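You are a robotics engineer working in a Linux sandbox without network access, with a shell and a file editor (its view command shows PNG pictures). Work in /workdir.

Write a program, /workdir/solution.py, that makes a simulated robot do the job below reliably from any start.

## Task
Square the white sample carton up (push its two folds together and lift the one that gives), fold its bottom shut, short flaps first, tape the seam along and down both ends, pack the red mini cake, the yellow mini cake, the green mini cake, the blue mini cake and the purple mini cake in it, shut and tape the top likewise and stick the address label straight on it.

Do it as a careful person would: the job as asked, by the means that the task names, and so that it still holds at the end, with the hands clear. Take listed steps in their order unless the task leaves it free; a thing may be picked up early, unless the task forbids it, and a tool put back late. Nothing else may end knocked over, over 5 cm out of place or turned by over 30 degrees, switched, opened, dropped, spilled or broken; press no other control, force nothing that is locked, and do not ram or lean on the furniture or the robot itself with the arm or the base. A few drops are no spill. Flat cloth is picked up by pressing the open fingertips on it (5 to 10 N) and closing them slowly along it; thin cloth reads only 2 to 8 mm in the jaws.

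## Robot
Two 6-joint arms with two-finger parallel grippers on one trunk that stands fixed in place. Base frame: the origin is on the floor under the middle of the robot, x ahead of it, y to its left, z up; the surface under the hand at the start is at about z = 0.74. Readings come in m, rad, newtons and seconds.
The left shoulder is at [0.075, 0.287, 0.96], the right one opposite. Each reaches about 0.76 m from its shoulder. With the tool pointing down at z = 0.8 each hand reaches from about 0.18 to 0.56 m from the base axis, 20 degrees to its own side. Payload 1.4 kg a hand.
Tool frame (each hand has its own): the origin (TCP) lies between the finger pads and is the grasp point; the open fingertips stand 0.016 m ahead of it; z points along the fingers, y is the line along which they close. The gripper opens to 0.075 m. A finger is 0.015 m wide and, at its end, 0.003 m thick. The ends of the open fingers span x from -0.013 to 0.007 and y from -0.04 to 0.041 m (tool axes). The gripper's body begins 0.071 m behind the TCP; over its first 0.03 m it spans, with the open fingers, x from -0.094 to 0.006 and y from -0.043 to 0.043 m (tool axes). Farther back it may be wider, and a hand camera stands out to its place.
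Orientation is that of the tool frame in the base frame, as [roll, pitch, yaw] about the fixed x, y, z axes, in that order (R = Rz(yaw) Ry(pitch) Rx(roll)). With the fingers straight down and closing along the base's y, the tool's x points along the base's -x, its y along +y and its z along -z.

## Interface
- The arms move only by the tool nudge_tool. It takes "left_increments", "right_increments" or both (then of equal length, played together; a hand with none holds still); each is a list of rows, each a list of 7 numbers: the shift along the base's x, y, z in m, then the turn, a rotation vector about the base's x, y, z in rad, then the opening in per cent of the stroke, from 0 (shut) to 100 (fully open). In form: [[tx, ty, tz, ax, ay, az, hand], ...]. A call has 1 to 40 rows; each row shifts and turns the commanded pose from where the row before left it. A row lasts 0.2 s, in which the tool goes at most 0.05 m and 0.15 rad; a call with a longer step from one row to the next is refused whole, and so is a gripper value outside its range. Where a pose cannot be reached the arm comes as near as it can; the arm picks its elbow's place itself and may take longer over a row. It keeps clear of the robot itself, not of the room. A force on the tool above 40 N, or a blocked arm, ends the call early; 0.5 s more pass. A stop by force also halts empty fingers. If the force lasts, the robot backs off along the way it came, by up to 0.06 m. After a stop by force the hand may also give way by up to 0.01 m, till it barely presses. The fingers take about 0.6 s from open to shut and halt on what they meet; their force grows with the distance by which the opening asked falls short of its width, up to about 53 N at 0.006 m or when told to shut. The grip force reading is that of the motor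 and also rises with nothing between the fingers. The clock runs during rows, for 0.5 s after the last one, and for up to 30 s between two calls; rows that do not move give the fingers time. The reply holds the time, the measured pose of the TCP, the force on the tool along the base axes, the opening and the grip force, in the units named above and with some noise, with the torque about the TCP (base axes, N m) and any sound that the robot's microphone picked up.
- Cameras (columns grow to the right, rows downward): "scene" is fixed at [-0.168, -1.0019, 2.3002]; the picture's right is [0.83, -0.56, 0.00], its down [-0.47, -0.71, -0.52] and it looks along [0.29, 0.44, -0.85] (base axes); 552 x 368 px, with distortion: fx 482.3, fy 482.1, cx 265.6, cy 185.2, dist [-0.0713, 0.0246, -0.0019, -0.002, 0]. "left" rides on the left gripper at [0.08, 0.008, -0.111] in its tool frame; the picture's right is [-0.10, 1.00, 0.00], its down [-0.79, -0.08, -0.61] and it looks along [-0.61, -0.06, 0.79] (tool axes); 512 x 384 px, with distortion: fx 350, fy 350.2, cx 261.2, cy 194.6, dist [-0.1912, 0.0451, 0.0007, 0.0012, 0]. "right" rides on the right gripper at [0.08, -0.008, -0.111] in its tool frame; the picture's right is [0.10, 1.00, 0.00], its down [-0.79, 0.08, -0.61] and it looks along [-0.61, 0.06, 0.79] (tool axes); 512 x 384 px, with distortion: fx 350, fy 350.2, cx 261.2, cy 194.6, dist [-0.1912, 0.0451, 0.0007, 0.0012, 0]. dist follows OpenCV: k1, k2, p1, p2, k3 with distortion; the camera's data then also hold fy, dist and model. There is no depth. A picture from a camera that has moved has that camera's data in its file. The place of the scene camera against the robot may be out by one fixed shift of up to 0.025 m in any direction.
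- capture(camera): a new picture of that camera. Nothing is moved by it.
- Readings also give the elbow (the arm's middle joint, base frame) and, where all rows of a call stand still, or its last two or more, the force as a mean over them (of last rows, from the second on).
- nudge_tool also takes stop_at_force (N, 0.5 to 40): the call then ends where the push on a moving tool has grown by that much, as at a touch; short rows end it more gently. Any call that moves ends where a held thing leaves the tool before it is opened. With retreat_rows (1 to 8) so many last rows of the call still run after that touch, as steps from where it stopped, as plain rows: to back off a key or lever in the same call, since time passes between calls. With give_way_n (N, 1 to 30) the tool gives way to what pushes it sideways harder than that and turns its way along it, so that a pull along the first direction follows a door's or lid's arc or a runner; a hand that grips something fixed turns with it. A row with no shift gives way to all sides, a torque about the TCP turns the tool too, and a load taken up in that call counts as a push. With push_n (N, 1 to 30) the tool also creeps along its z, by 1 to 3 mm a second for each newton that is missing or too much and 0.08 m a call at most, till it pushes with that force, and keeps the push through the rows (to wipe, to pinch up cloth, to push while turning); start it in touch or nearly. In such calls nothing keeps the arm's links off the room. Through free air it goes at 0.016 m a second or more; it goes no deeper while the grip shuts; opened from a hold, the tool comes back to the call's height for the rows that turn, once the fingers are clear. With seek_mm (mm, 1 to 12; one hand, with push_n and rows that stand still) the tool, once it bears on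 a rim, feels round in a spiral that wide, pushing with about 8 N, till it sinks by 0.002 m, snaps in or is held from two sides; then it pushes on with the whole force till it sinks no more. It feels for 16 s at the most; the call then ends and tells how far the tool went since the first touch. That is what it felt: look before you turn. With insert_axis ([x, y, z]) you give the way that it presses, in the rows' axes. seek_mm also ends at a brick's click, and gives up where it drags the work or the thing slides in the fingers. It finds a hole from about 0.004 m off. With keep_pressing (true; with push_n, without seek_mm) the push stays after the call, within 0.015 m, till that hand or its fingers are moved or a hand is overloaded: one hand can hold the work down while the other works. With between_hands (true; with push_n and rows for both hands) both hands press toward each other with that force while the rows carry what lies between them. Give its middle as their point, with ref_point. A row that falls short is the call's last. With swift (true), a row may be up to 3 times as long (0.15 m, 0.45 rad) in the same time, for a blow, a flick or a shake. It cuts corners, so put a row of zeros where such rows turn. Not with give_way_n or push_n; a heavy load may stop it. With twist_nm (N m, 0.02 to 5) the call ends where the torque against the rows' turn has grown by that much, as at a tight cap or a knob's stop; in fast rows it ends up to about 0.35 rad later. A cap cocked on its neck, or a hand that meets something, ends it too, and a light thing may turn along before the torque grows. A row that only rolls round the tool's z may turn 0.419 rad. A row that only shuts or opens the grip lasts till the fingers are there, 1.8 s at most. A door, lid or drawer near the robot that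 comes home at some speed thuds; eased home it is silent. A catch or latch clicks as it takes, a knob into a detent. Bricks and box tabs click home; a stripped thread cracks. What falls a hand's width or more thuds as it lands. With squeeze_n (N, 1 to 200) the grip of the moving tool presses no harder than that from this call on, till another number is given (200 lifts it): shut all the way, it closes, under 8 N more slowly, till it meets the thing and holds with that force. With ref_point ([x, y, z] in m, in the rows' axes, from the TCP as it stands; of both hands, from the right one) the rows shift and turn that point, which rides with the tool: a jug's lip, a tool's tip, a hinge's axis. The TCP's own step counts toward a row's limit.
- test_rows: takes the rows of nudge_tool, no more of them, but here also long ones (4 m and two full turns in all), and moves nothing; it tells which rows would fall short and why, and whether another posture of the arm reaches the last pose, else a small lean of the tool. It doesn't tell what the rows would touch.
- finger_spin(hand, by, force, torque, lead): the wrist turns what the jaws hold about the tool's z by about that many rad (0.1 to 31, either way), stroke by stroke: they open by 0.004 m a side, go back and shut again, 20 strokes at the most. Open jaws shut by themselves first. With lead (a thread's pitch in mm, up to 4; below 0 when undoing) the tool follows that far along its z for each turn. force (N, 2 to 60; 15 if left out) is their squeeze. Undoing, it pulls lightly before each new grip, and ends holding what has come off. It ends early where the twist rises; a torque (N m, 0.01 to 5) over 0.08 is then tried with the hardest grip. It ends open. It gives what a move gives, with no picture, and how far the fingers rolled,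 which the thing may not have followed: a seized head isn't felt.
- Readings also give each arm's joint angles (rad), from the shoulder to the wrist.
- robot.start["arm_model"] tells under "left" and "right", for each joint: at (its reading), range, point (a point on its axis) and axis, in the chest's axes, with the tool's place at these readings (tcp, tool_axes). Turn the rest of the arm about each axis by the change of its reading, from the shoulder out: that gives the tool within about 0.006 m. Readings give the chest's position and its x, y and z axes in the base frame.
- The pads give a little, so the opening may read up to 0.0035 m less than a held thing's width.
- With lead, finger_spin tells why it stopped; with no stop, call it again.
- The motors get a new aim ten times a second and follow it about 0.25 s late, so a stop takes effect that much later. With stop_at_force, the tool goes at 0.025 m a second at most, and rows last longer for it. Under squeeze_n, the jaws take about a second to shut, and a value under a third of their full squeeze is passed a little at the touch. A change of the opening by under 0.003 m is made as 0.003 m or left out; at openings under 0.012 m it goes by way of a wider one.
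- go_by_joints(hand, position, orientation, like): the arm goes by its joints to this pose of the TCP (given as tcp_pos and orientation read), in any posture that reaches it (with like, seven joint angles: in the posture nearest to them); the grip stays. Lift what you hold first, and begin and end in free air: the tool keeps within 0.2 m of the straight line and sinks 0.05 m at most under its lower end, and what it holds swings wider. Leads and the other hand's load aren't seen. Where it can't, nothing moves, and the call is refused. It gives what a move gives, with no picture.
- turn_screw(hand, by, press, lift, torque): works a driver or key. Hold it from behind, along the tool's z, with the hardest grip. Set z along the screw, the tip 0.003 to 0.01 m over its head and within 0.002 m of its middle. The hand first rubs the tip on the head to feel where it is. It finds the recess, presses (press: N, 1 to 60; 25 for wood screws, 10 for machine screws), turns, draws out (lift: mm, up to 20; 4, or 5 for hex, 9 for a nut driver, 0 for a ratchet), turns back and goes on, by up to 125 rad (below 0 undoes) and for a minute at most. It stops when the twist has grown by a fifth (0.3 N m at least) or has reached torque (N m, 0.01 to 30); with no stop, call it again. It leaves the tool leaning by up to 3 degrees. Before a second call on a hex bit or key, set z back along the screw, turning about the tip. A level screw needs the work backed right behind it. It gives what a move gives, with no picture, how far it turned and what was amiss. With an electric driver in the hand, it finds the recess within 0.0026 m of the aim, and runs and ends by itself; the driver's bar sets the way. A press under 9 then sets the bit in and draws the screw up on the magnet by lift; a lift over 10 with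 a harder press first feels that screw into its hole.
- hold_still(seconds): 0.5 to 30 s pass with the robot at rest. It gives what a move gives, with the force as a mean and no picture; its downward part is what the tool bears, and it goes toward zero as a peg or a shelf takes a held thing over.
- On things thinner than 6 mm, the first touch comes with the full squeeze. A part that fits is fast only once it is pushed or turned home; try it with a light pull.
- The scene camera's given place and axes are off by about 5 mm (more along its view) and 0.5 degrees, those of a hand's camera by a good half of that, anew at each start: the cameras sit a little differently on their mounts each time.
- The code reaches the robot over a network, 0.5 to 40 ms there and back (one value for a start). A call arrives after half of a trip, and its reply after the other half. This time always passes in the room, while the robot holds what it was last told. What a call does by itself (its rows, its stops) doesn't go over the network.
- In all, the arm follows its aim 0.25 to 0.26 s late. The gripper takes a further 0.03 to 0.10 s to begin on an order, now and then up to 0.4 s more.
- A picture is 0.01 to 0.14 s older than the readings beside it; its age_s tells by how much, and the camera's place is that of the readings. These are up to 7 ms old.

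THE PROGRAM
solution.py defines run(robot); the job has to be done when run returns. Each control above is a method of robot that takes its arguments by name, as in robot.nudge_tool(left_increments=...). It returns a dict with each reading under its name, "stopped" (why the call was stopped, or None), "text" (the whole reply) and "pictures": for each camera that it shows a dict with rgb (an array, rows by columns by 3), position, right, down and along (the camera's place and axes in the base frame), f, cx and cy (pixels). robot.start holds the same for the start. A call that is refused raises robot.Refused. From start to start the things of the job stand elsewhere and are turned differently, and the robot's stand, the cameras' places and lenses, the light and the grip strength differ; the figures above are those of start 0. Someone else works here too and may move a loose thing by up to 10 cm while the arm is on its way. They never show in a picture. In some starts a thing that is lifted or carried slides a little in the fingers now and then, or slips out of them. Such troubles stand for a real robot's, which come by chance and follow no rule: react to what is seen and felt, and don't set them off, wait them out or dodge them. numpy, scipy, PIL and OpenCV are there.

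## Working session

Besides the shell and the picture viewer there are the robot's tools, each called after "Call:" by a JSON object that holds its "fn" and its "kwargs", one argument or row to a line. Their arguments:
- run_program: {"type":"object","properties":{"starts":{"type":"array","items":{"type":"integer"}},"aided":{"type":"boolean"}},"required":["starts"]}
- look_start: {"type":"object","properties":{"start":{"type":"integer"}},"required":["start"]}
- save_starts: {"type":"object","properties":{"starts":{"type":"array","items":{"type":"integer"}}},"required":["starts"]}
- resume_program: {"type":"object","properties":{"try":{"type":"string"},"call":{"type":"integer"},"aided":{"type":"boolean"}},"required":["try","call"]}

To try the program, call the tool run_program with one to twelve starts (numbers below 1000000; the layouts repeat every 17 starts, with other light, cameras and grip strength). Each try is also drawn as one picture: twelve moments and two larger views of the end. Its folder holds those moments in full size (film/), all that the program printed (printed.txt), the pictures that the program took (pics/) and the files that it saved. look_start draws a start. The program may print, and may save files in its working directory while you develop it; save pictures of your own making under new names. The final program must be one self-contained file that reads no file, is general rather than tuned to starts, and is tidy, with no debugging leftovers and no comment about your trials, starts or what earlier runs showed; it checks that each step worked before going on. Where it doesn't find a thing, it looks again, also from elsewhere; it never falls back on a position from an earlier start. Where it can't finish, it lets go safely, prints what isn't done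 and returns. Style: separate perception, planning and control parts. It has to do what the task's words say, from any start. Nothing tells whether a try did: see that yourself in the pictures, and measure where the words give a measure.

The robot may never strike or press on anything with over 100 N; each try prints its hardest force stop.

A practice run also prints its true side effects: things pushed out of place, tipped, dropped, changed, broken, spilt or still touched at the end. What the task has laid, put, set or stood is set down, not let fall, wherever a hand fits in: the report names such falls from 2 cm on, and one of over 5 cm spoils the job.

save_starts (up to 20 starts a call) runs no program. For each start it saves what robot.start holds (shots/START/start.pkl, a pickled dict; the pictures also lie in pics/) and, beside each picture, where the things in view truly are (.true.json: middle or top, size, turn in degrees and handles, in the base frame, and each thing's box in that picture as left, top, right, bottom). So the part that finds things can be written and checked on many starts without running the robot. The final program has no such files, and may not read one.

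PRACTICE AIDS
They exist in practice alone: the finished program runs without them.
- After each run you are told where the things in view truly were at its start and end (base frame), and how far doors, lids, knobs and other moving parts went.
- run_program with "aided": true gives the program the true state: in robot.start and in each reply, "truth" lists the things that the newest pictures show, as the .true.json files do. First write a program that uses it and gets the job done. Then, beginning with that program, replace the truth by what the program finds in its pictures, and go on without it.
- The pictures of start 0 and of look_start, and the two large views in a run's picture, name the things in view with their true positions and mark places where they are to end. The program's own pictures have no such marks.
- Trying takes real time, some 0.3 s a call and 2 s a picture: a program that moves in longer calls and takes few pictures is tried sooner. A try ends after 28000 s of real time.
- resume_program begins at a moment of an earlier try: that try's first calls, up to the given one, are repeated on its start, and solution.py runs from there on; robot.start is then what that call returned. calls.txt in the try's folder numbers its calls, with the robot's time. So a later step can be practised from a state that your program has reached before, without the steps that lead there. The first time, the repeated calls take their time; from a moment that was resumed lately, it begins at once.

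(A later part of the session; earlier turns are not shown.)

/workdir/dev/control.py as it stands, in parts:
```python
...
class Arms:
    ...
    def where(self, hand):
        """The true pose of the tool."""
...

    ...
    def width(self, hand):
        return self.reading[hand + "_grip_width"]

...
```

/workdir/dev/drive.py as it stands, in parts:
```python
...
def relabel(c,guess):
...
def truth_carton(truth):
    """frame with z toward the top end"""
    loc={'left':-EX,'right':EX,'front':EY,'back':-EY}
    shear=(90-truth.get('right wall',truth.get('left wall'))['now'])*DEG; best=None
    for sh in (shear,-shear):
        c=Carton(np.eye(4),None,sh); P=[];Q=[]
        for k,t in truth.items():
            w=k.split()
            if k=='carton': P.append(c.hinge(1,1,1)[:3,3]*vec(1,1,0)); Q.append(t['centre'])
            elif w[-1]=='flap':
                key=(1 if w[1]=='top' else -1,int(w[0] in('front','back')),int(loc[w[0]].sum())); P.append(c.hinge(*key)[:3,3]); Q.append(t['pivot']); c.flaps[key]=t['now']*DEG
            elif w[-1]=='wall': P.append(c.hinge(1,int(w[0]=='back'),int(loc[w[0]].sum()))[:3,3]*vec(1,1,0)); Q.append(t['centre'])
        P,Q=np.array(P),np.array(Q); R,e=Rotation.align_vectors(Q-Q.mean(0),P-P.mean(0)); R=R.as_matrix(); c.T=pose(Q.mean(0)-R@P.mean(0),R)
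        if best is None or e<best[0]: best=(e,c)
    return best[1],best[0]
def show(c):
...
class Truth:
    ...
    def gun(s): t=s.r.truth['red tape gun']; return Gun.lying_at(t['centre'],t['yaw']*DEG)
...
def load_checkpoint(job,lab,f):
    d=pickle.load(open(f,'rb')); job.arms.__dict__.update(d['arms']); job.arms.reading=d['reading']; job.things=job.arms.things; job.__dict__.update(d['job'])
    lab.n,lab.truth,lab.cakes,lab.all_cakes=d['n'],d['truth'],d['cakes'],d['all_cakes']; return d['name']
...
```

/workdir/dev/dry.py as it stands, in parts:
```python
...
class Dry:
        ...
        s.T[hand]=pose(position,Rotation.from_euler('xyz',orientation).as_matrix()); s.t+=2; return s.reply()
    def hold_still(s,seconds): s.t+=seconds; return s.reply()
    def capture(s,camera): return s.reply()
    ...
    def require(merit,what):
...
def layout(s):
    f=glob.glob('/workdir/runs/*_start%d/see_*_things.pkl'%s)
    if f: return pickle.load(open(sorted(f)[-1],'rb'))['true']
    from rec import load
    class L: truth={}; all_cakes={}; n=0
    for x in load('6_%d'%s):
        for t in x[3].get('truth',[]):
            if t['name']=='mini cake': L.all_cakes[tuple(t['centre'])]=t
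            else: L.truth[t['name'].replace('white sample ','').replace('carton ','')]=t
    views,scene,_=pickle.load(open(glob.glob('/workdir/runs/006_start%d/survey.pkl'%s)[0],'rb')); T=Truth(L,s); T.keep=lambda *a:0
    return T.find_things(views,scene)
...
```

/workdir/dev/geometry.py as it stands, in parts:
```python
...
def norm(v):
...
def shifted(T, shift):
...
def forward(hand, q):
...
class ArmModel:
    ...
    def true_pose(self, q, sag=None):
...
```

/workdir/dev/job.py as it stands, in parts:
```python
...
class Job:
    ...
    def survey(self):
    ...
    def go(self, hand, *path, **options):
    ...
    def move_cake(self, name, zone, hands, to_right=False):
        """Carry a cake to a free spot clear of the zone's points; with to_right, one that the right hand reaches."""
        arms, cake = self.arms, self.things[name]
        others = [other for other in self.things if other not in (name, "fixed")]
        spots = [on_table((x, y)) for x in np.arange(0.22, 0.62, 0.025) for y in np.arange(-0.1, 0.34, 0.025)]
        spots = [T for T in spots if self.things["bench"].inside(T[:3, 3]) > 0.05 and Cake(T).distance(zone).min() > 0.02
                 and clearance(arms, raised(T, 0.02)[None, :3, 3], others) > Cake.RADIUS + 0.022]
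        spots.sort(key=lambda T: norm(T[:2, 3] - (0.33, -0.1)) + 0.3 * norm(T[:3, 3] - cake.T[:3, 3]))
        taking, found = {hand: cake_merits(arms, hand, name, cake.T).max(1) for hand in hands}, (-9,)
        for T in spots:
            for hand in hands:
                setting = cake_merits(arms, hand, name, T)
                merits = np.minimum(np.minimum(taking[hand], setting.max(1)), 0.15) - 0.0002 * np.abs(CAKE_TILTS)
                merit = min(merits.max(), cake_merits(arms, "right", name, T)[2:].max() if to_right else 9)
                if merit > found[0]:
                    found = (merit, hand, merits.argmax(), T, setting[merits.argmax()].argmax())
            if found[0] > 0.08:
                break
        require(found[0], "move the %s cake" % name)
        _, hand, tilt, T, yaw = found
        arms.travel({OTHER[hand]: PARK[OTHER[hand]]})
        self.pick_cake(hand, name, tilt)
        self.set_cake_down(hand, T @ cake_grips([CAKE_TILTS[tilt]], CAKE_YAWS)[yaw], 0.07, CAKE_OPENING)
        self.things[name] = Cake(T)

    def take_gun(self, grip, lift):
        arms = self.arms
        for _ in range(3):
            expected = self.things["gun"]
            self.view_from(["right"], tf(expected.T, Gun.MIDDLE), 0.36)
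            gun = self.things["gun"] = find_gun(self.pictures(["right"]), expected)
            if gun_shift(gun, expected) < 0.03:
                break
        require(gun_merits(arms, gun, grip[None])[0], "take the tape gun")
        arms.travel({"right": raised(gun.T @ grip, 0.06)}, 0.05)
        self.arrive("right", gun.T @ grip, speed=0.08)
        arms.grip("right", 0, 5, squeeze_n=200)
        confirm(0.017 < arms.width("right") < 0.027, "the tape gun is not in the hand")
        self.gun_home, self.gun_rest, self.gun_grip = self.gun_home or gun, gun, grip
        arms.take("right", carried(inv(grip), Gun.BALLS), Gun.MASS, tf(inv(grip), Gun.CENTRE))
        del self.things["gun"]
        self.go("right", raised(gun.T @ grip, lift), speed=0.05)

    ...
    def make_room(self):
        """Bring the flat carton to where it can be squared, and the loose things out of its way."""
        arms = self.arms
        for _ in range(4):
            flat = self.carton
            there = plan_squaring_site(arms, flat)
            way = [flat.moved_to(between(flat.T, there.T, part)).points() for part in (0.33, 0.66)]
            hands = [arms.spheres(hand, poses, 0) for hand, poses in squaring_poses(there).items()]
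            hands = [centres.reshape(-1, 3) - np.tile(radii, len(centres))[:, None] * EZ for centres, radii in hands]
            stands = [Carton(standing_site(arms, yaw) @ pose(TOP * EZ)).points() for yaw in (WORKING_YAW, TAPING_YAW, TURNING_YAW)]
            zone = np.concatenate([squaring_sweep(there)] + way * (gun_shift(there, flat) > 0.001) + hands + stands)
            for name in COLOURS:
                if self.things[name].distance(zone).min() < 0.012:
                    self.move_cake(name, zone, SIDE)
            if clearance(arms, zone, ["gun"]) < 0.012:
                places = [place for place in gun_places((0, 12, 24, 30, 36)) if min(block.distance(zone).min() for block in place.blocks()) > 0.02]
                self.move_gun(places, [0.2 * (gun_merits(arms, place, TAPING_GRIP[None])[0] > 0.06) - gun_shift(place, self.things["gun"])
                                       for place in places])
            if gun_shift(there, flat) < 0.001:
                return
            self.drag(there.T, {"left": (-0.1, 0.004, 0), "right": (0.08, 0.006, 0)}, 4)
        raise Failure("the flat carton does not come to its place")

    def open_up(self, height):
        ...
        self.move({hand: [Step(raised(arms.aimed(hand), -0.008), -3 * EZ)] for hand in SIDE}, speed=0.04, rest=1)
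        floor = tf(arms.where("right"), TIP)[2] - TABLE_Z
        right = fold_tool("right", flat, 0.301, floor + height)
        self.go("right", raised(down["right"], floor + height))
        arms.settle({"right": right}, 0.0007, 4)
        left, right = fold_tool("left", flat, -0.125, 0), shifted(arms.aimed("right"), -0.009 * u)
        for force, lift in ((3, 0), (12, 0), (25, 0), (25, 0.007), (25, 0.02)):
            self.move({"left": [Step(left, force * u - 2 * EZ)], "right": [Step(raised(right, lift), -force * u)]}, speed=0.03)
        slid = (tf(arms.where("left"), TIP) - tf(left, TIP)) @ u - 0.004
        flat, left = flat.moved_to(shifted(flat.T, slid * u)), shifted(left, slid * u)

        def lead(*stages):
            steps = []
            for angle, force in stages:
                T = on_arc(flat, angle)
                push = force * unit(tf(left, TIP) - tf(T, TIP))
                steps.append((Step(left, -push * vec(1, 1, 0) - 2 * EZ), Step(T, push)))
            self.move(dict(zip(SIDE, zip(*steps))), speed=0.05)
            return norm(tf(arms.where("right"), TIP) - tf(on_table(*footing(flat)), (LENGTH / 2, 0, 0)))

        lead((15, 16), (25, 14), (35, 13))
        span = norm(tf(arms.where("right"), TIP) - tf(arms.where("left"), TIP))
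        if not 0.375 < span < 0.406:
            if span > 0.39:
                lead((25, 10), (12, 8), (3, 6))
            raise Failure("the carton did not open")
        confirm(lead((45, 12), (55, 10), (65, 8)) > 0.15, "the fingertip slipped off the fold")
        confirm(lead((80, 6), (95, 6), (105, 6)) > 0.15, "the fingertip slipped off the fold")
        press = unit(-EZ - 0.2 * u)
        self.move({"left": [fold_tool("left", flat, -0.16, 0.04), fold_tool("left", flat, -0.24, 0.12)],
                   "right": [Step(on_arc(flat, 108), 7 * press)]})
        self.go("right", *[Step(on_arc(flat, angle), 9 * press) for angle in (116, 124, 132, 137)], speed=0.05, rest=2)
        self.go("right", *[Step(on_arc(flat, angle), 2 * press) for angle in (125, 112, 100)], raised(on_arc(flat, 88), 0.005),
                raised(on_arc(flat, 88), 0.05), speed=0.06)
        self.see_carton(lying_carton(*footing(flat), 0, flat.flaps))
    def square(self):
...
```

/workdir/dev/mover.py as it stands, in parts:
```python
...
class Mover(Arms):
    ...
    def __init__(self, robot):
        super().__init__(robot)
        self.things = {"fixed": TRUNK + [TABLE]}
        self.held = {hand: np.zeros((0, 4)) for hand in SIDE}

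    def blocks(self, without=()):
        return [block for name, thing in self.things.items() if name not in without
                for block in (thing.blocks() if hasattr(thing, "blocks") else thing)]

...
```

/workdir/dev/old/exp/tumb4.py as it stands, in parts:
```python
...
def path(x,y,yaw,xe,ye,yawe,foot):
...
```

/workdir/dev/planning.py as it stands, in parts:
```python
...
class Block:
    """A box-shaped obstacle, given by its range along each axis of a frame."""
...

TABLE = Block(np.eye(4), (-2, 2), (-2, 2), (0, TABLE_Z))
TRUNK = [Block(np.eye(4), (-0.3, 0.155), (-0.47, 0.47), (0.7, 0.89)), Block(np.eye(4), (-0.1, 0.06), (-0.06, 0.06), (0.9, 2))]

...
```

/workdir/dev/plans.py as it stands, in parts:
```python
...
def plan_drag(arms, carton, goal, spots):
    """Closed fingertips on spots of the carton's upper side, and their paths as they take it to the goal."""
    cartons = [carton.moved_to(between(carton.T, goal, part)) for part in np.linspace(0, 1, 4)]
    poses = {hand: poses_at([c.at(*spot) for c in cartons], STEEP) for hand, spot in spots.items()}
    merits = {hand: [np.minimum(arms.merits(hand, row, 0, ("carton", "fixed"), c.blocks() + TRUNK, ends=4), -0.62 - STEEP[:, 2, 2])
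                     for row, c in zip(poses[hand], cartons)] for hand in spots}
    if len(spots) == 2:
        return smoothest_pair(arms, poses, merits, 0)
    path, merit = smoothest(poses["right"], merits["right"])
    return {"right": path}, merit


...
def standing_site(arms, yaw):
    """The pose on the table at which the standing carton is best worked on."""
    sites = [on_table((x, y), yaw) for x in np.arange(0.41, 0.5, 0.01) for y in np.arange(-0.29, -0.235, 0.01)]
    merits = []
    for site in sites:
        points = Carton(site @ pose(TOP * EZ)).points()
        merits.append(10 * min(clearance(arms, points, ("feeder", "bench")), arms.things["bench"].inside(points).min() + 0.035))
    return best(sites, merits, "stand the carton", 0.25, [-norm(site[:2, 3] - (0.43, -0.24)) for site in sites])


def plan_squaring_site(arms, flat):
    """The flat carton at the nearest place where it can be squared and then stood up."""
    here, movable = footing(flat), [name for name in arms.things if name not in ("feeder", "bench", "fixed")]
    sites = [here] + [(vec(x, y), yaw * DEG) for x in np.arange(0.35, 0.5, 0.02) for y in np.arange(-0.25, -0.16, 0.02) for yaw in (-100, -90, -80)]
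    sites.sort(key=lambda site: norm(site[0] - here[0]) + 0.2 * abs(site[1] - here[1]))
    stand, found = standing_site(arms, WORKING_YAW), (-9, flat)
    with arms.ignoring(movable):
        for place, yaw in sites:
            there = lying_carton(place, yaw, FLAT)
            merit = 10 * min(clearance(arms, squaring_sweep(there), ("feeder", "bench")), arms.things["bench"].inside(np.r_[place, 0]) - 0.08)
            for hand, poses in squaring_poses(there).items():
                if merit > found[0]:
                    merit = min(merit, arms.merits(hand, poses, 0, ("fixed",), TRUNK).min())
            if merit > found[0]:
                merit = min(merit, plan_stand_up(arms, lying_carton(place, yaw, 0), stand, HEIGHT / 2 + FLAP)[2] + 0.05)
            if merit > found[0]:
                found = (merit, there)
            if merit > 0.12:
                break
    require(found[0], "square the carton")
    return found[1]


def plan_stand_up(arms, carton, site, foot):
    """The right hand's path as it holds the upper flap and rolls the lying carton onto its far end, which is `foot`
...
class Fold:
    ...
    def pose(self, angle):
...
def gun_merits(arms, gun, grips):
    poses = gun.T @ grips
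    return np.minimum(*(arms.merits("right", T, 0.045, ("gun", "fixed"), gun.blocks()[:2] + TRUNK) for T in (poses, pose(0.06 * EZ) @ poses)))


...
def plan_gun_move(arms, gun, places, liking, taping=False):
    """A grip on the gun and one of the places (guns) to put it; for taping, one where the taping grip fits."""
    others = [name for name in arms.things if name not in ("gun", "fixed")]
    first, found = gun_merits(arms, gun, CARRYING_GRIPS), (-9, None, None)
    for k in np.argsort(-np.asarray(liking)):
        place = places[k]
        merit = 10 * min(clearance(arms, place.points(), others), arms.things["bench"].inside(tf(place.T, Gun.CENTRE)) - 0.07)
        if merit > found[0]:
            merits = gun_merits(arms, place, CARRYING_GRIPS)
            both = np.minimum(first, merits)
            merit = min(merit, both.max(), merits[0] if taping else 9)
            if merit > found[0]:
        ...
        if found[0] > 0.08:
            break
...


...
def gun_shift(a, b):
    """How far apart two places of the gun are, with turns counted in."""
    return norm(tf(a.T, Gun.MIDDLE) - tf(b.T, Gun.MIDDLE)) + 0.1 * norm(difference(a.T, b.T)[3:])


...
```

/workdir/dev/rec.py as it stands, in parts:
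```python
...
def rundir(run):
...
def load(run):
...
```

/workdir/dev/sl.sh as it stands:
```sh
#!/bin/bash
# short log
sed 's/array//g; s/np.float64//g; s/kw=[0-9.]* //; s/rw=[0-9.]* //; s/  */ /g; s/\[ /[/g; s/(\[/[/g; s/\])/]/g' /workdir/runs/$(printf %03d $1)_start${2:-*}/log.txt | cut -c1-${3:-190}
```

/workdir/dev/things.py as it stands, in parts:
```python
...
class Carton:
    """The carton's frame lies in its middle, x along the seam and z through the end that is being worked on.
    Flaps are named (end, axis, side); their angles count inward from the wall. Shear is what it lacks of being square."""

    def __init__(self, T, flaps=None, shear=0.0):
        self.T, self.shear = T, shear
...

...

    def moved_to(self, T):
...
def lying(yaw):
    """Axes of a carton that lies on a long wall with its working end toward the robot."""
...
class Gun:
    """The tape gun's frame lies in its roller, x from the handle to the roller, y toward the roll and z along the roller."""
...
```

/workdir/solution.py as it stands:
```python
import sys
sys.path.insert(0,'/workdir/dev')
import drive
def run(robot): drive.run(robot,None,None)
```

```bash
cd /workdir/dev; ./sl.sh 44 3 | grep -v '^ '; ./sl.sh 44 15 | grep -v '^ '; python - <<'E'
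from drive import *
from rec import load
for n,name,kw,r in load('44_15')[66:92]:
    if name=='nudge_tool':
        print(n,len(kw.get('left_increments',[])),len(kw.get('right_increments',[])),*[(tf(forward(h,np.delete(r[h+'_joint angles'],2)),TIP)*1000).round() for h in SIDE],r['stopped'],[(t['name'][-10:],t['now']) for t in r.get('truth',[]) if t['name'].endswith('left wall')])
E
```

```text
CK 52 survey t=42
CAKE 56 green [0.42, -0.016, 0.76] [0. 0.]
CAKE 75 blue [0.541, -0.087, 0.76] [0. 0.]
GUN 92 [0. 0. 0. 0. 0. 0.]
SEE 113 at [0.375 -0.299 0.747] yaw -87.6 z[-1. -0.04 0. ] shear 88.0 LRNF 0 0 0 0 / 0 0 0 0 off [5. -3. 2. 0. 0. 2.] fit 0.0081
SEE 124 at [0.375 -0.3 0.747] yaw -87.6 z[-1. -0.04 -0. ] shear 88.0 LRNF 0 0 0 0 / 0 0 0 0 off [5. -3. 2. 0. -0. 2.] fit 0.0076
SEE 135 at [0.375 -0.3 0.747] yaw -87.6 z[-1. -0.04 -0. ] shear 88.0 LRNF 0 0 0 0 / 0 0 0 0 off [5. -3. 2. 0. -0. 2.] fit 0.0076
SEE 146 at [0.375 -0.3 0.747] yaw -87.7 z[-1. -0.04 -0. ] shear 88.0 LRNF 0 0 0 0 / 0 0 0 0 off [5. -3. 2. 0. -0. 2.] fit 0.0075
Traceback (most recent call last):
geometry.Failure: the flat carton does not come to its place

END at [0.375 -0.299 0.747] yaw -87.6 z[-1. -0.04 -0. ] shear 88.0 LRNF 0 0 0 0 / 0 0 0 0
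CK 52 survey t=42
CAKE 56 yellow [0.253, -0.013, 0.76] [0. 0.]
CK 68 room t=76
SEE 92 at [0.31 -0.294 0.747] yaw -97.1 z[-0.99 0.12 -0.01] shear 88.0 LRNF 0 0 0 0 / 0 1 0 -1 off [-1. -96. -81. 0. -1. -0.] fit 0.0080
Traceback (most recent call last):
geometry.Failure: the carton is not square

END at [0.31 -0.294 0.747] yaw -97.1 z[-0.99 0.12 0. ] shear 88.0 LRNF 0 0 0 0 / 0 1 0 -1
66 3 0 [268.  19. 758.] [ 248. -458. 1063.] None [(' left wall', 2.0)]
67 4 0 [267.  22. 821.] [ 248. -458. 1063.] None [(' left wall', 2.0)]
68 1 0 [267.  22. 821.] [ 248. -458. 1063.] None [(' left wall', 2.0)]
69 9 9 [329. -68. 803.] [ 270. -500.  794.] None [(' left wall', 2.0)]
70 3 3 [332. -70. 763.] [ 272. -504.  754.] None [(' left wall', 2.0)]
71 1 1 [328. -67. 757.] [ 269. -501.  750.] None [(' left wall', 2.0)]
72 3 3 [326. -63. 747.] [ 271. -503.  741.] None [(' left wall', 2.0)]
73 0 1 [325. -63. 747.] [ 268. -499.  745.] None [(' left wall', 2.0)]
74 0 1 [325. -63. 747.] [ 269. -498.  749.] None [(' left wall', 2.0)]
75 0 1 [325. -63. 747.] [ 271. -494.  748.] None [(' left wall', 2.0)]
76 0 1 [325. -63. 747.] [ 271. -493.  748.] None [(' left wall', 2.0)]
77 3 3 [326. -77. 750.] [ 271. -474.  749.] None [(' left wall', 2.0)]
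78 3 3 [327. -80. 751.] [ 271. -472.  751.] None [(' left wall', 2.4)]
79 5 5 [327. -84. 753.] [ 272. -468.  755.] None [(' left wall', 3.4)]
80 2 2 [327. -84. 753.] [ 271. -467.  758.] None [(' left wall', 4.6)]
81 3 3 [327. -84. 753.] [ 270. -465.  776.] None [(' left wall', 10.8)]
82 9 9 [328. -82. 753.] [ 271. -464.  819.] None [(' left wall', 13.7)]
83 9 9 [ 326. -110.  768.] [ 283. -363.  900.] None [(' left wall', 2.0)]
84 12 12 [ 326. -101.  761.] [ 301. -266.  903.] None [(' left wall', 2.0)]
85 7 7 [342.  37. 861.] [ 304. -271.  893.] None [(' left wall', 2.0)]
86 0 11 [341.  36. 861.] [ 311. -203.  846.] None [(' left wall', 2.0)]
87 0 16 [341.  36. 861.] [ 293. -323.  958.] None [(' left wall', 2.0)]
88 17 17 [ 240.  -19. 1018.] [ 250. -280. 1006.] None [(' left wall', 2.0)]
```

View /workdir/runs/044_start15/film.png

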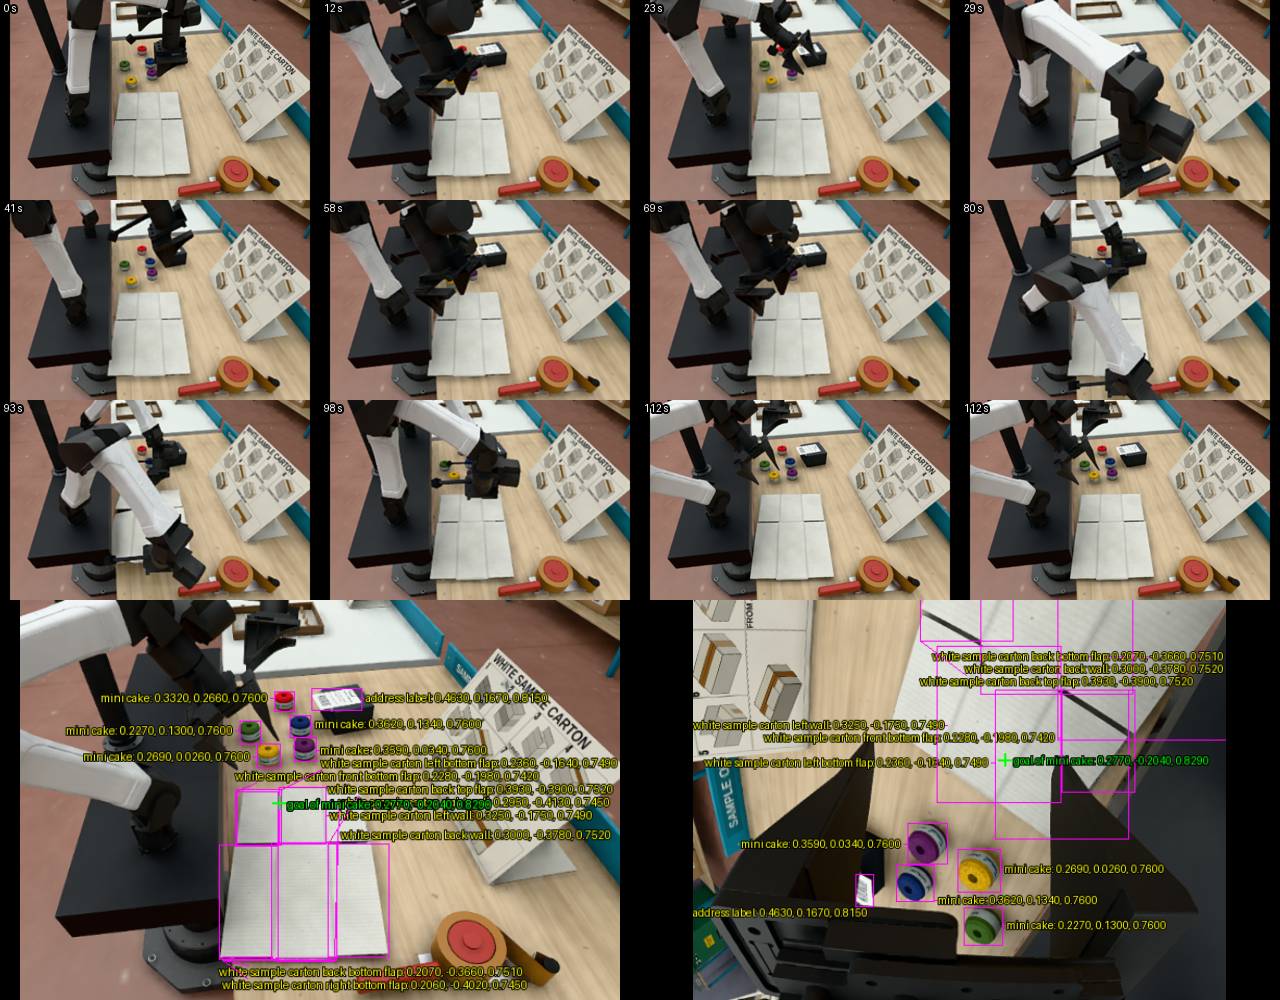

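```bash
cd /workdir/dev; python - <<'E'
from drive import *
from rec import load
for run in ('11_3','12_3'):
  print(run)
  T={h:None for h in SIDE}
  for n,name,kw,r in load(run):
    if name=='nudge_tool':
        w=[t['now'] for t in r.get('truth',[]) if t['name'].endswith('left wall')]; c=[(t['centre'],t['tilt']) for t in r.get('truth',[]) if t['name'].endswith('carton')]
        print(n,len(kw.get('right_increments',[])),*[(tf(forward(h,np.delete(r[h+'_joint angles'],2)),TIP)*1000).round() for h in SIDE],np.round(r['right_contact_force']),w,c)
E
grep -n "lw=" /workdir/runs/012_start3/log.txt | cut -c1-20 | tr '\n' ';' | cut -c1-900
```

```text
11_3
52 16 [366. -88. 823.] [ 376. -517.  816.] [-5.  5. -1.] [2.0] []
53 3 [368. -93. 751.] [ 381. -519.  744.] [-1.  1.  1.] [2.0] []
56 1 [368. -93. 751.] [ 379. -517.  747.] [ 6. -6. -2.] [2.0] [([0.372, -0.214, 0.742], 0)]
57 1 [368. -93. 751.] [ 376. -510.  746.] [ 5. -4. -1.] [2.0] [([0.372, -0.214, 0.742], 0)]
58 1 [368. -93. 751.] [ 377. -509.  747.] [ 7. -8. -3.] [2.0] [([0.372, -0.214, 0.742], 0)]
59 1 [368. -93. 751.] [ 377. -509.  748.] [ 5. -4. -2.] [2.0] [([0.372, -0.214, 0.742], 0)]
60 1 [368. -93. 751.] [ 378. -509.  748.] [ 3. -4. -2.] [2.0] [([0.372, -0.214, 0.742], 0)]
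61 2 [ 366. -102.  753.] [ 376. -494.  751.] [ 3. -6. -1.] [2.0] [([0.373, -0.206, 0.742], 0)]
62 3 [ 367. -104.  755.] [ 377. -491.  751.] [  1. -12.  -1.] [2.0] [([0.373, -0.206, 0.742], 0)]
63 5 [ 369. -107.  757.] [ 377. -487.  752.] [ -1. -21.   0.] [2.3] [([0.373, -0.206, 0.742], 0)]
64 2 [ 370. -108.  758.] [ 378. -488.  753.] [ -2. -20.  -2.] [2.5] [([0.373, -0.207, 0.742], 0)]
65 3 [ 371. -109.  758.] [ 383. -489.  765.] [ -0. -20.  -1.] [6.4] [([0.376, -0.208, 0.742], 0)]
12_3
67 3 [ 370. -107.  756.] [ 383. -488.  772.] [ -1. -16.  -2.] [9.1] []
68 2 [ 370. -105.  755.] [ 385. -487.  785.] [ -2. -11.  -0.] [13.8] []
69 2 [ 370. -104.  755.] [ 384. -487.  786.] [  6. -13.  -1.] [14.1] []
70 1 [ 369. -103.  755.] [ 383. -488.  787.] [-4. -3. -1.] [14.1] []
71 1 [ 370. -101.  754.] [ 383. -489.  787.] [ 3. -8. -1.] [10.9] []
72 2 [ 369. -102.  755.] [ 382. -486.  801.] [  5. -11.  -2.] [10.9] []
73 4 [ 370. -102.  755.] [ 384. -481.  823.] [  3. -10.  -0.] [10.9] []
74 1 [ 370. -101.  755.] [ 383. -481.  826.] [  6. -12.  -1.] [10.5] []
75 1 [ 369. -100.  754.] [ 383. -482.  825.] [-0. -5.  0.] [9.6] []
76 1 [ 370. -100.  754.] [ 383. -483.  825.] [ 0. -5. -0.] [8.3] []
77 6 [370. -97. 754.] [ 389. -470.  859.] [  5. -13.   1.] [8.3] []
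78 1 [370. -97. 754.] [ 388. -470.  859.] [-2. -7. -0.] [8.3] []
79 6 [370. -95. 754.] [ 382. -414.  885.] [ 5. -6.  0.] [55.3] []
80 6 [370. -95. 754.] [ 378. -370.  906.] [ 6. -5.  2.] [73.4] []
82 4 [370. -95. 753.] [ 377. -335.  913.] [ 2. -4.  4.] [85.7] [([0.377, -0.203, 0.742], 0)]
83 2 [371. -95. 753.] [ 376. -318.  914.] [ 5. -2.  5.] [91.7] [([0.377, -0.204, 0.742], 0)]
84 2 [371. -95. 753.] [ 375. -304.  912.] [ 4. -4.  4.] [96.8] [([0.377, -0.204, 0.742], 0)]
85 2 [371. -95. 753.] [ 375. -295.  910.] [ 6. -6.  5.] [102.2] [([0.377, -0.211, 0.742], 0)]
86 2 [373. -97. 753.] [ 376. -283.  903.] [ 5. -6.  4.] [112.2] [([0.374, -0.226, 0.744], 1)]
89 2 [373. -96. 752.] [ 375. -295.  906.] [-3.  0.  1.] [107.7] [([0.374, -0.226, 0.742], 0)]
90 4 [373. -96. 752.] [ 375. -322.  912.] [-4.  2. -0.] [98.4] [([0.374, -0.226, 0.742], 0)]
91 4 [373. -96. 752.] [ 375. -348.  913.] [-4.  2.  2.] [89.4] [([0.374, -0.226, 0.742], 0)]
92 4 [373. -96. 752.] [ 376. -376.  910.] [-5.  2.  2.] [79.8] [([0.374, -0.226, 0.742], 0)]
93 4 [373. -96. 752.] [ 376. -405.  901.] [-3.  0.  4.] [69.2] [([0.374, -0.226, 0.742], 0)]
94 4 [373. -96. 752.] [ 376. -428.  879.] [-5.  3.  2.] [52.6] [([0.374, -0.205, 0.742], 0)]
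1:start [66] kw=173.;2:(10, 18) [67] kw=1;3:(15, 14) [68] kw=1;4:(15, 10) [69] kw=1;5:(15, 7) [70] kw=16;6:(15, 5) [71] kw=16;7:(20, 7) [72] kw=16;8:(30, 6) [73] kw=16;9:(30, 4) [74] kw=16;10:(30, 3) [75] kw=1;11:(30, 2) [76] kw=1;12:(45, 4) [77] kw=1;13:(45, 2) [78] kw=1;14:(60, 3) [79] kw=1;15:(75, 3) [80] kw=1;16:(85, 3) [82] kw=9;17:(90, 3) [83] kw=8;18:(95, 3) [84] kw=8;19:(100, 3) [85] kw=;20:(105, 3) [86] ktf;22:rest [88] ktf=0.5;23:(100, 0) [89] ktf;24:(90, 0) [90] ktf=;25:(80, 0) [91] ktf=;26:(70, 0) [92] ktf=;27:(60, 0) [93] ktf=;28:(50, 0) [94] ktf=;29:rest [95] ktf=0.5;
```

```bash
cd /workdir/dev; cat > trace.py <<'E'
"""python trace.py RUN_START first last : per-call tips and true carton"""
from drive import *
from rec import load, rundir
run,a,b=sys.argv[1],int(sys.argv[2]),int(sys.argv[3])
cks=sorted(glob.glob(rundir(run)+'/ck_*.pkl') or glob.glob('/workdir/runs/*_start%s/ck_*survey.pkl'%run.split('_')[1])); d=pickle.load(open(cks[-1],'rb')); M=d['arms']['model']
guess=None; tr={}
for m in M.values(): m.load=(0.,vec(0,0,0))
for n,name,kw,r in load(run):
    now={t['name'].replace('white sample ','').replace('carton ',''):t for t in r.get('truth',[])}; tr.update(now)
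    if not a<=n<=b or name not in('nudge_tool','hold_still'): continue
    s=''
    try:
        c,e=truth_carton({**{k:t for k,t in tr.items() if k=='left wall' and not any(f in now for f in('left wall','right wall'))},**now})
        for k,t in tr.items():
            w=k.split()
            if w[-1]=='flap': c.flaps[(1 if w[1]=='top' else -1,int(w[0] in('front','back')),1 if w[0] in('right','front') else -1)]=t['now']*DEG
        if guess is None: guess=Carton(pose(R=lying(-PI/2) if abs(c.T[2,2])<.7 else rz(-PI/2)))
        guess=c=relabel(c,guess); s=show(c).replace('at ','')+(' x^%.0f'%(np.arcsin(c.T[2,0])/DEG))
    except Exception as e: pass
    out='%d %s %s'%(n,' '.join('%s%s%s w%.0f'%(h[0],'*' if h+'_increments' in kw else '',(tf(M[h].true_pose(np.delete(r[h+'_joint angles'],2)),TIP)*1000).round().astype(int),1000*r[h+'_grip_width']) for h in SIDE),s)
    print(' '.join((out+' '+str(r['stopped'] or '')+' '+str(r.get('heard') or '')).split()).replace('[ ','[').replace(' ]',']'))
E
python trace.py 44_15 72 86
python - <<'E'
s=open('/workdir/dev/job.py').read()
s=s.replace("lead((15, 16), (25, 14), (35, 13))","lead((15, 25), (25, 22), (35, 17))").replace("lead((45, 12), (55, 10), (65, 8))","lead((45, 13), (55, 10), (65, 8))")
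s=s.replace('''        slid = (tf(arms.where("left"), TIP) - tf(left, TIP)) @ u - 0.004
        flat, left = flat.moved_to(shifted(flat.T, slid * u)), shifted(left, slid * u)
''','')
open('/workdir/dev/job.py','w').write(s)
s=open('/workdir/dev/plans.py').read()
s=s.replace('''            if merit > 0.12:
                break
    require(found[0], "square''','''            if merit > (0.06 if place is here[0] else 0.13):
                break
    require(found[0], "square''')
s=s.replace('''    return found[1]


def plan_stand_up''','''    return flat if gun_shift(found[1], flat) < 0.012 else found[1]


def plan_stand_up''')
open('/workdir/dev/plans.py','w').write(s)
E
sed -i 's/gun_shift/separation/g' plans.py job.py; sed -i 's/"""How far apart two places of the gun are, with turns counted in."""/"""How far apart two places of a thing are, with turns counted in."""/' plans.py
python - <<'E'
s=open('/workdir/dev/plans.py').read()
s=s.replace("norm(tf(a.T, Gun.MIDDLE) - tf(b.T, Gun.MIDDLE)) + 0.1","norm(tf(a.T, a.MIDDLE) - tf(b.T, b.MIDDLE)) + 0.1")
open('/workdir/dev/plans.py','w').write(s)
s=open('/workdir/dev/things.py').read()
s=s.replace('''    def __init__(self, T, flaps=None''','''    MIDDLE = vec(0, 0, 0)

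    def __init__(self, T, flaps=None''').replace('''being square."""

    MIDDLE''','''being square."""
    MIDDLE''')
open('/workdir/dev/things.py','w').write(s)
E
cat > go.sh <<'E'
#!/bin/bash
# go.sh [checkpoint-glob] [until]: write the dev stub
ck=None; [ -n "$1" ] && [ "$1" != - ] && ck="'$(ls /workdir/runs/$1 | tail -1)'"
un=None; [ -n "$2" ] && un="'$2'"
printf "import sys\nsys.path.insert(0,'/workdir/dev')\nimport drive\ndef run(robot): drive.run(robot,$ck,$un)\n" > /workdir/solution.py; tail -1 /workdir/solution.py
E
chmod +x go.sh; ./go.sh '044_start15/ck_068*'
```

```text
72 l*[325 -56 738] w0 r*[275 -503 739] w0 [0.302 -0.281 0.747] yaw -97.0 z[-0.99 0.12 -0.] shear 88.0 LRNF 0 0 0 0 / 0 0 0 0 x^-0
73 l[325 -56 738] w0 r*[273 -499 742] w0 [0.302 -0.28 0.748] yaw -97.0 z[-0.99 0.12 -0.] shear 88.0 LRNF 0 0 0 0 / 0 0 0 0 x^-0
74 l[325 -56 738] w0 r*[274 -498 746] w0 [0.302 -0.28 0.748] yaw -97.0 z[-0.99 0.12 -0.] shear 88.0 LRNF 0 0 0 0 / 0 0 0 0 x^-0
75 l[325 -56 738] w0 r*[276 -494 746] w0 [0.302 -0.28 0.748] yaw -97.0 z[-0.99 0.12 -0.] shear 88.0 LRNF 0 0 0 0 / 0 0 0 0 x^-0
76 l[325 -56 738] w0 r*[276 -493 746] w0 [0.302 -0.28 0.748] yaw -97.0 z[-0.99 0.12 -0.] shear 88.0 LRNF 0 0 0 0 / 0 0 0 0 x^-0
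77 l*[326 -70 740] w0 r*[275 -474 747] w0 [0.303 -0.273 0.747] yaw -97.7 z[-0.99 0.13 0.] shear 88.0 LRNF 0 0 0 0 / 0 0 0 0 x^-0
78 l*[327 -73 742] w0 r*[276 -472 749] w0 [0.304 -0.274 0.747] yaw -97.8 z[-0.99 0.14 0.] shear 87.6 LRNF 0 0 0 0 / 0 0 0 0 x^-0
79 l*[328 -78 743] w0 r*[276 -467 752] w0 [0.305 -0.274 0.749] yaw -97.9 z[-0.99 0.14 0.] shear 86.6 LRNF 0 0 0 0 / 0 0 0 0 x^-0
80 l*[328 -78 743] w0 r*[276 -467 756] w0 [0.304 -0.274 0.75] yaw -98.0 z[-0.99 0.14 0.] shear 85.4 LRNF 0 0 0 0 / 0 0 0 0 x^-0
81 l*[328 -78 743] w0 r*[274 -465 774] w0 [0.303 -0.273 0.76] yaw -98.3 z[-0.99 0.14 -0.] shear 79.2 LRNF 0 0 0 0 / 0 0 0 0 x^-0
82 l*[328 -75 743] w0 r*[275 -464 817] w0 [0.303 -0.271 0.782] yaw -98.2 z[-0.99 0.14 -0.05] shear 76.3 LRNF -2 -11 3 13 / 0 0 0 0 x^4
83 l*[327 -104 757] w0 r*[286 -363 898] w0 [0.31 -0.294 0.747] yaw -97.2 z[-0.99 0.13 0.] shear 88.0 LRNF 0 0 0 0 / 0 0 0 0 x^-0
84 l*[326 -94 750] w0 r*[303 -265 902] w0 [0.31 -0.294 0.747] yaw -97.1 z[-0.99 0.12 0.] shear 88.0 LRNF 0 0 0 0 / 0 0 0 -1 x^0
85 l*[340 41 854] w0 r*[306 -270 892] w0 [0.31 -0.294 0.747] yaw -97.1 z[-0.99 0.12 0.01] shear 88.0 LRNF 0 0 0 0 / 0 0 0 -1 x^0
86 l[340 40 854] w0 r*[312 -202 846] w0 [0.31 -0.294 0.748] yaw -97.1 z[-0.99 0.12 -0.] shear 88.0 LRNF 0 0 0 0 / 0 0 0 -1 x^0
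def run(robot): drive.run(robot,'/workdir/runs/044_start15/ck_068_room.pkl',None)
```

```bash
cd /workdir/dev; python - <<'E'
s=open('planning.py').read()
s=s.replace('''TABLE = Block(np.eye(4), (-2, 2), (-2, 2), (0, TABLE_Z))
TRUNK = [Block(np.eye(4), (-0.3, 0.155), (-0.47, 0.47), (0.7, 0.89)), Block(np.eye(4), (-0.1, 0.06), (-0.06, 0.06), (0.9, 2))]''','''class Solid(list):
    """Blocks that stand fixed."""

    def blocks(self):
        return self


TABLE = Solid([Block(np.eye(4), (-2, 2), (-2, 2), (0, TABLE_Z))])
TRUNK = Solid([Block(np.eye(4), (-0.3, 0.155), (-0.47, 0.47), (0.7, 0.89)), Block(np.eye(4), (-0.1, 0.06), (-0.06, 0.06), (0.9, 2))])''')
open('planning.py','w').write(s)
s=open('mover.py').read()
s=s.replace('{"fixed": TRUNK + [TABLE]}','{"table": TABLE, "trunk": TRUNK}')
s=s.replace('''if name not in without
                for block in (thing.blocks() if hasattr(thing, "blocks") else thing)]''','''if name not in without for block in thing.blocks()]''')
open('mover.py','w').write(s)
s=open('plans.py').read()
s=s.replace('("carton", "fixed"), c.blocks() + TRUNK','("carton", "table"), c.blocks()').replace('0, ("fixed",), TRUNK)','0, ("table",))')
s=s.replace('("gun", "fixed"), gun.blocks()[:2] + TRUNK','("gun", "table"), gun.blocks()[:2]').replace('not in ("gun", "fixed")','not in ("gun", "table")')
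s=s.replace('not in ("feeder", "bench", "fixed")','not in (*STANDING, "table")').replace('("feeder", "bench")','STANDING')
s=s.replace('WORKING_YAW, TAPING','STANDING = ("feeder", "bench", "trunk")\nWORKING_YAW, TAPING',1)
open('plans.py','w').write(s)
s=open('job.py').read()
s=s.replace('not in (name, "fixed")','not in (name, "table")')
open('job.py','w').write(s)
s=open('drive.py').read()
s=s.replace("job.things=job.arms.things;","job.things=job.arms.things; job.things.pop('fixed',0); job.things.update(table=TABLE,trunk=TRUNK);")
open('drive.py','w').write(s)
E
grep -n '"fixed"' *.py | grep -v lab2; python dry.py 15 stand; python dry.py 3 stand
python - <<'E'
# multi-start resume is impossible, so whole runs
E
./go.sh
```

```text
room        53s cpu 2.9 move the tape gun 0.10
square      32s cpu 0.7 
stand       16s cpu 0.4 
total 104 s
room        55s cpu 1.7 
square      33s cpu 0.7 
stand       16s cpu 0.4 
total 107 s
def run(robot): drive.run(robot,None,None)
```

Call:
{"fn": "run_program", "kwargs": {
  "starts": [3,15],
  "aided": true
}}

```text
start 3: the program ran to its end; ended at 162 s after 132 calls; force stops 0; side effects: none; picture: runs/045_start3/film.png
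truly, at the start (base frame, m): white sample carton middle [0.372, -0.214, 0.742], turned -88.0 degrees; mini cake middle [0.294, 0.19, 0.76], turned 18.0 degrees; white sample carton inside top [0.327, -0.216, 0.828], turned -88.0 degrees; mini cake middle [0.327, 0.031, 0.76], turned -106.0 degrees; mini cake middle [0.42, -0.016, 0.76], turned -171.0 degrees; mini cake middle [0.541, -0.087, 0.76], turned 9.0 degrees; mini cake middle [0.376, 0.221, 0.76], turned -108.0 degrees; address label middle [0.537, 0.071, 0.815], turned -88.0 degrees; white sample carton left bottom flap middle [0.28, -0.183, 0.749], turned to 0.0 degrees (shut 90.0, open 0.0); white sample carton left wall middle [0.37, -0.179, 0.749], turned to 2.0 degrees (shut 90.0, open 0.0); white sample carton front bottom flap middle [0.278, -0.218, 0.742], turned to 0.0 degrees (shut 90.0, open 0.0); white sample carton left top flap middle [0.46, -0.175, 0.749], turned to 0.0 degrees (shut 90.0, open 0.0); white sample carton front top flap middle [0.465, -0.21, 0.742], turned to 0.0 degrees (shut 90.0, open 0.0); white sample carton back bottom flap middle [0.285, -0.388, 0.752], turned to 0.0 degrees (shut 90.0, open 0.0); white sample carton back wall middle [0.379, -0.384, 0.752], turned to 178.0 degrees (shut 90.0, open 0.0); white sample carton right bottom flap middle [0.29, -0.423, 0.745], turned to -0.0 degrees (shut 90.0, open 0.0)
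truly, at the end (base frame, m): white sample carton middle [0.374, -0.214, 0.742], turned -91.0 degrees; mini cake middle [0.294, 0.19, 0.76], turned 18.0 degrees; white sample carton inside top [0.33, -0.213, 0.828], turned -91.0 degrees; mini cake middle [0.327, 0.031, 0.76], turned -106.0 degrees; mini cake middle [0.42, 0.05, 0.76], turned 174.0 degrees; mini cake middle [0.376, 0.221, 0.76], turned -108.0 degrees; address label middle [0.537, 0.071, 0.815], turned -88.0 degrees; white sample carton back bottom flap middle [0.28, -0.255, 0.91], turned to 0.0 degrees (shut 90.0, open 0.0); white sample carton back wall middle [0.374, -0.256, 0.91], turned to 104.4 degrees (shut 90.0, open 0.0); white sample carton left bottom flap middle [0.285, -0.112, 0.827], turned to 0.0 degrees (shut 90.0, open 0.0); white sample carton left wall middle [0.375, -0.113, 0.827], turned to 75.6 degrees (shut 90.0, open 0.0); white sample carton right bottom flap middle [0.283, -0.356, 0.825], turned to 0.2 degrees (shut 90.0, open 0.0); white sample carton right wall middle [0.373, -0.357, 0.826], turned to 75.6 degrees (shut 90.0, open 0.0); white sample carton left top flap middle [0.465, -0.115, 0.826], turned to 1.3 degrees (shut 90.0, open 0.0); white sample carton back top flap middle [0.468, -0.257, 0.91], turned to 0.4 degrees (shut 90.0, open 0.0); white sample carton right top flap middle [0.463, -0.358, 0.825], turned to -0.0 degrees (shut 90.0, open 0.0)
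truly, parts that move: white sample carton left bottom flap turns from 90 (shut) to 0 (open) degrees: 0 at the start, 0 to 0 on the way, 0 at the end; white sample carton left wall turns from 90 (shut) to 0 (open) degrees: 2 at the start, 2 to 135 on the way, 75.6 at the end; white sample carton front bottom flap turns from 90 (shut) to 0 (open) degrees: 0 at the start, 0 to 0.5 on the way, 0.5 at the end; white sample carton left top flap turns from 90 (shut) to 0 (open) degrees: 0 at the start, 0 to 1.4 on the way, 1.3 at the end; white sample carton front top flap turns from 90 (shut) to 0 (open) degrees: 0 at the start, 0 to 0 on the way, 0 at the end; white sample carton back bottom flap turns from 90 (shut) to 0 (open) degrees: 0 at the start, 0 to 0 on the way, 0 at the end; white sample carton back wall turns from 90 (shut) to 0 (open) degrees: 178 at the start, 45 to 178 on the way, 104.4 at the end; white sample carton right bottom flap turns from 90 (shut) to 0 (open) degrees: -0 at the start, -0 to 0.2 on the way, 0.2 at the end
FAILED 129 the carton is not square

start 15: the program ran to its end; ended at 151 s after 122 calls; force stops 0; side effects: none; picture: runs/045_start15/film.png
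truly, at the start (base frame, m): white sample carton middle [0.312, -0.197, 0.742], turned -97.0 degrees; mini cake middle [0.332, 0.266, 0.76], turned -66.0 degrees; white sample carton inside top [0.268, -0.191, 0.828], turned -97.0 degrees; mini cake middle [0.253, -0.013, 0.76], turned -125.0 degrees; mini cake middle [0.227, 0.13, 0.76], turned 151.0 degrees; mini cake middle [0.362, 0.134, 0.76], turned -94.0 degrees; mini cake middle [0.359, 0.034, 0.76], turned -30.0 degrees; address label middle [0.463, 0.167, 0.815], turned -81.0 degrees; white sample carton left wall middle [0.316, -0.162, 0.749], turned to 2.0 degrees (shut 90.0, open 0.0); white sample carton left top flap middle [0.406, -0.173, 0.749], turned to 0.0 degrees (shut 90.0, open 0.0); white sample carton front top flap middle [0.405, -0.208, 0.742], turned to 0.0 degrees (shut 90.0, open 0.0); white sample carton left bottom flap middle [0.227, -0.151, 0.749], turned to 0.0 degrees (shut 90.0, open 0.0); white sample carton front bottom flap middle [0.219, -0.185, 0.742], turned to 0.0 degrees (shut 90.0, open 0.0); label feeder middle [0.489, 0.171, 0.777], turned -81.0 degrees; white sample carton back wall middle [0.291, -0.365, 0.752], turned to 178.0 degrees (shut 90.0, open 0.0); white sample carton back top flap middle [0.385, -0.377, 0.752], turned to 0.0 degrees (shut 90.0, open 0.0)
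truly, at the end (base frame, m): white sample carton middle [0.336, -0.227, 0.742], turned -105.0 degrees; mini cake middle [0.332, 0.266, 0.76], turned -66.0 degrees; mini cake middle [0.272, 0.025, 0.76], turned -109.0 degrees; mini cake middle [0.227, 0.13, 0.76], turned 151.0 degrees; mini cake middle [0.362, 0.134, 0.76], turned -94.0 degrees; mini cake middle [0.359, 0.034, 0.76], turned -30.0 degrees; address label middle [0.463, 0.167, 0.815], turned -81.0 degrees; white sample carton back bottom flap middle [0.235, -0.24, 0.91], turned to 1.5 degrees (shut 90.0, open 0.0); white sample carton back wall middle [0.326, -0.265, 0.911], turned to 103.6 degrees (shut 90.0, open 0.0); white sample carton back top flap middle [0.416, -0.29, 0.911], turned to 0.0 degrees (shut 90.0, open 0.0); white sample carton right bottom flap middle [0.212, -0.34, 0.826], turned to -0.6 degrees (shut 90.0, open 0.0); white sample carton left bottom flap middle [0.276, -0.105, 0.827], turned to 0.0 degrees (shut 90.0, open 0.0); white sample carton right wall middle [0.299, -0.363, 0.826], turned to 76.4 degrees (shut 90.0, open 0.0); white sample carton left wall middle [0.363, -0.128, 0.827], turned to 76.4 degrees (shut 90.0, open 0.0); white sample carton right top flap middle [0.386, -0.387, 0.826], turned to -0.0 degrees (shut 90.0, open 0.0); white sample carton left top flap middle [0.45, -0.153, 0.827], turned to 1.1 degrees (shut 90.0, open 0.0)
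truly, parts that move: white sample carton left wall turns from 90 (shut) to 0 (open) degrees: 2 at the start, 2 to 135 on the way, 76.4 at the end; white sample carton left top flap turns from 90 (shut) to 0 (open) degrees: 0 at the start, 0 to 3.5 on the way, 1.1 at the end; white sample carton front top flap turns from 90 (shut) to 0 (open) degrees: 0 at the start, 0 to 0 on the way, 0 at the end; white sample carton left bottom flap turns from 90 (shut) to 0 (open) degrees: 0 at the start, 0 to 0 on the way, 0 at the end; white sample carton front bottom flap turns from 90 (shut) to 0 (open) degrees: 0 at the start, 0 to 0 on the way, 0 at the end; white sample carton back wall turns from 90 (shut) to 0 (open) degrees: 178 at the start, 45 to 178 on the way, 103.6 at the end; white sample carton back top flap turns from 90 (shut) to 0 (open) degrees: 0 at the start, 0 to 0 on the way, 0 at the end; white sample carton right wall turns from 90 (shut) to 0 (open) degrees: 2 at the start, 2 to 135 on the way, 76.4 at the end
FAILED 119 the carton is not square
```

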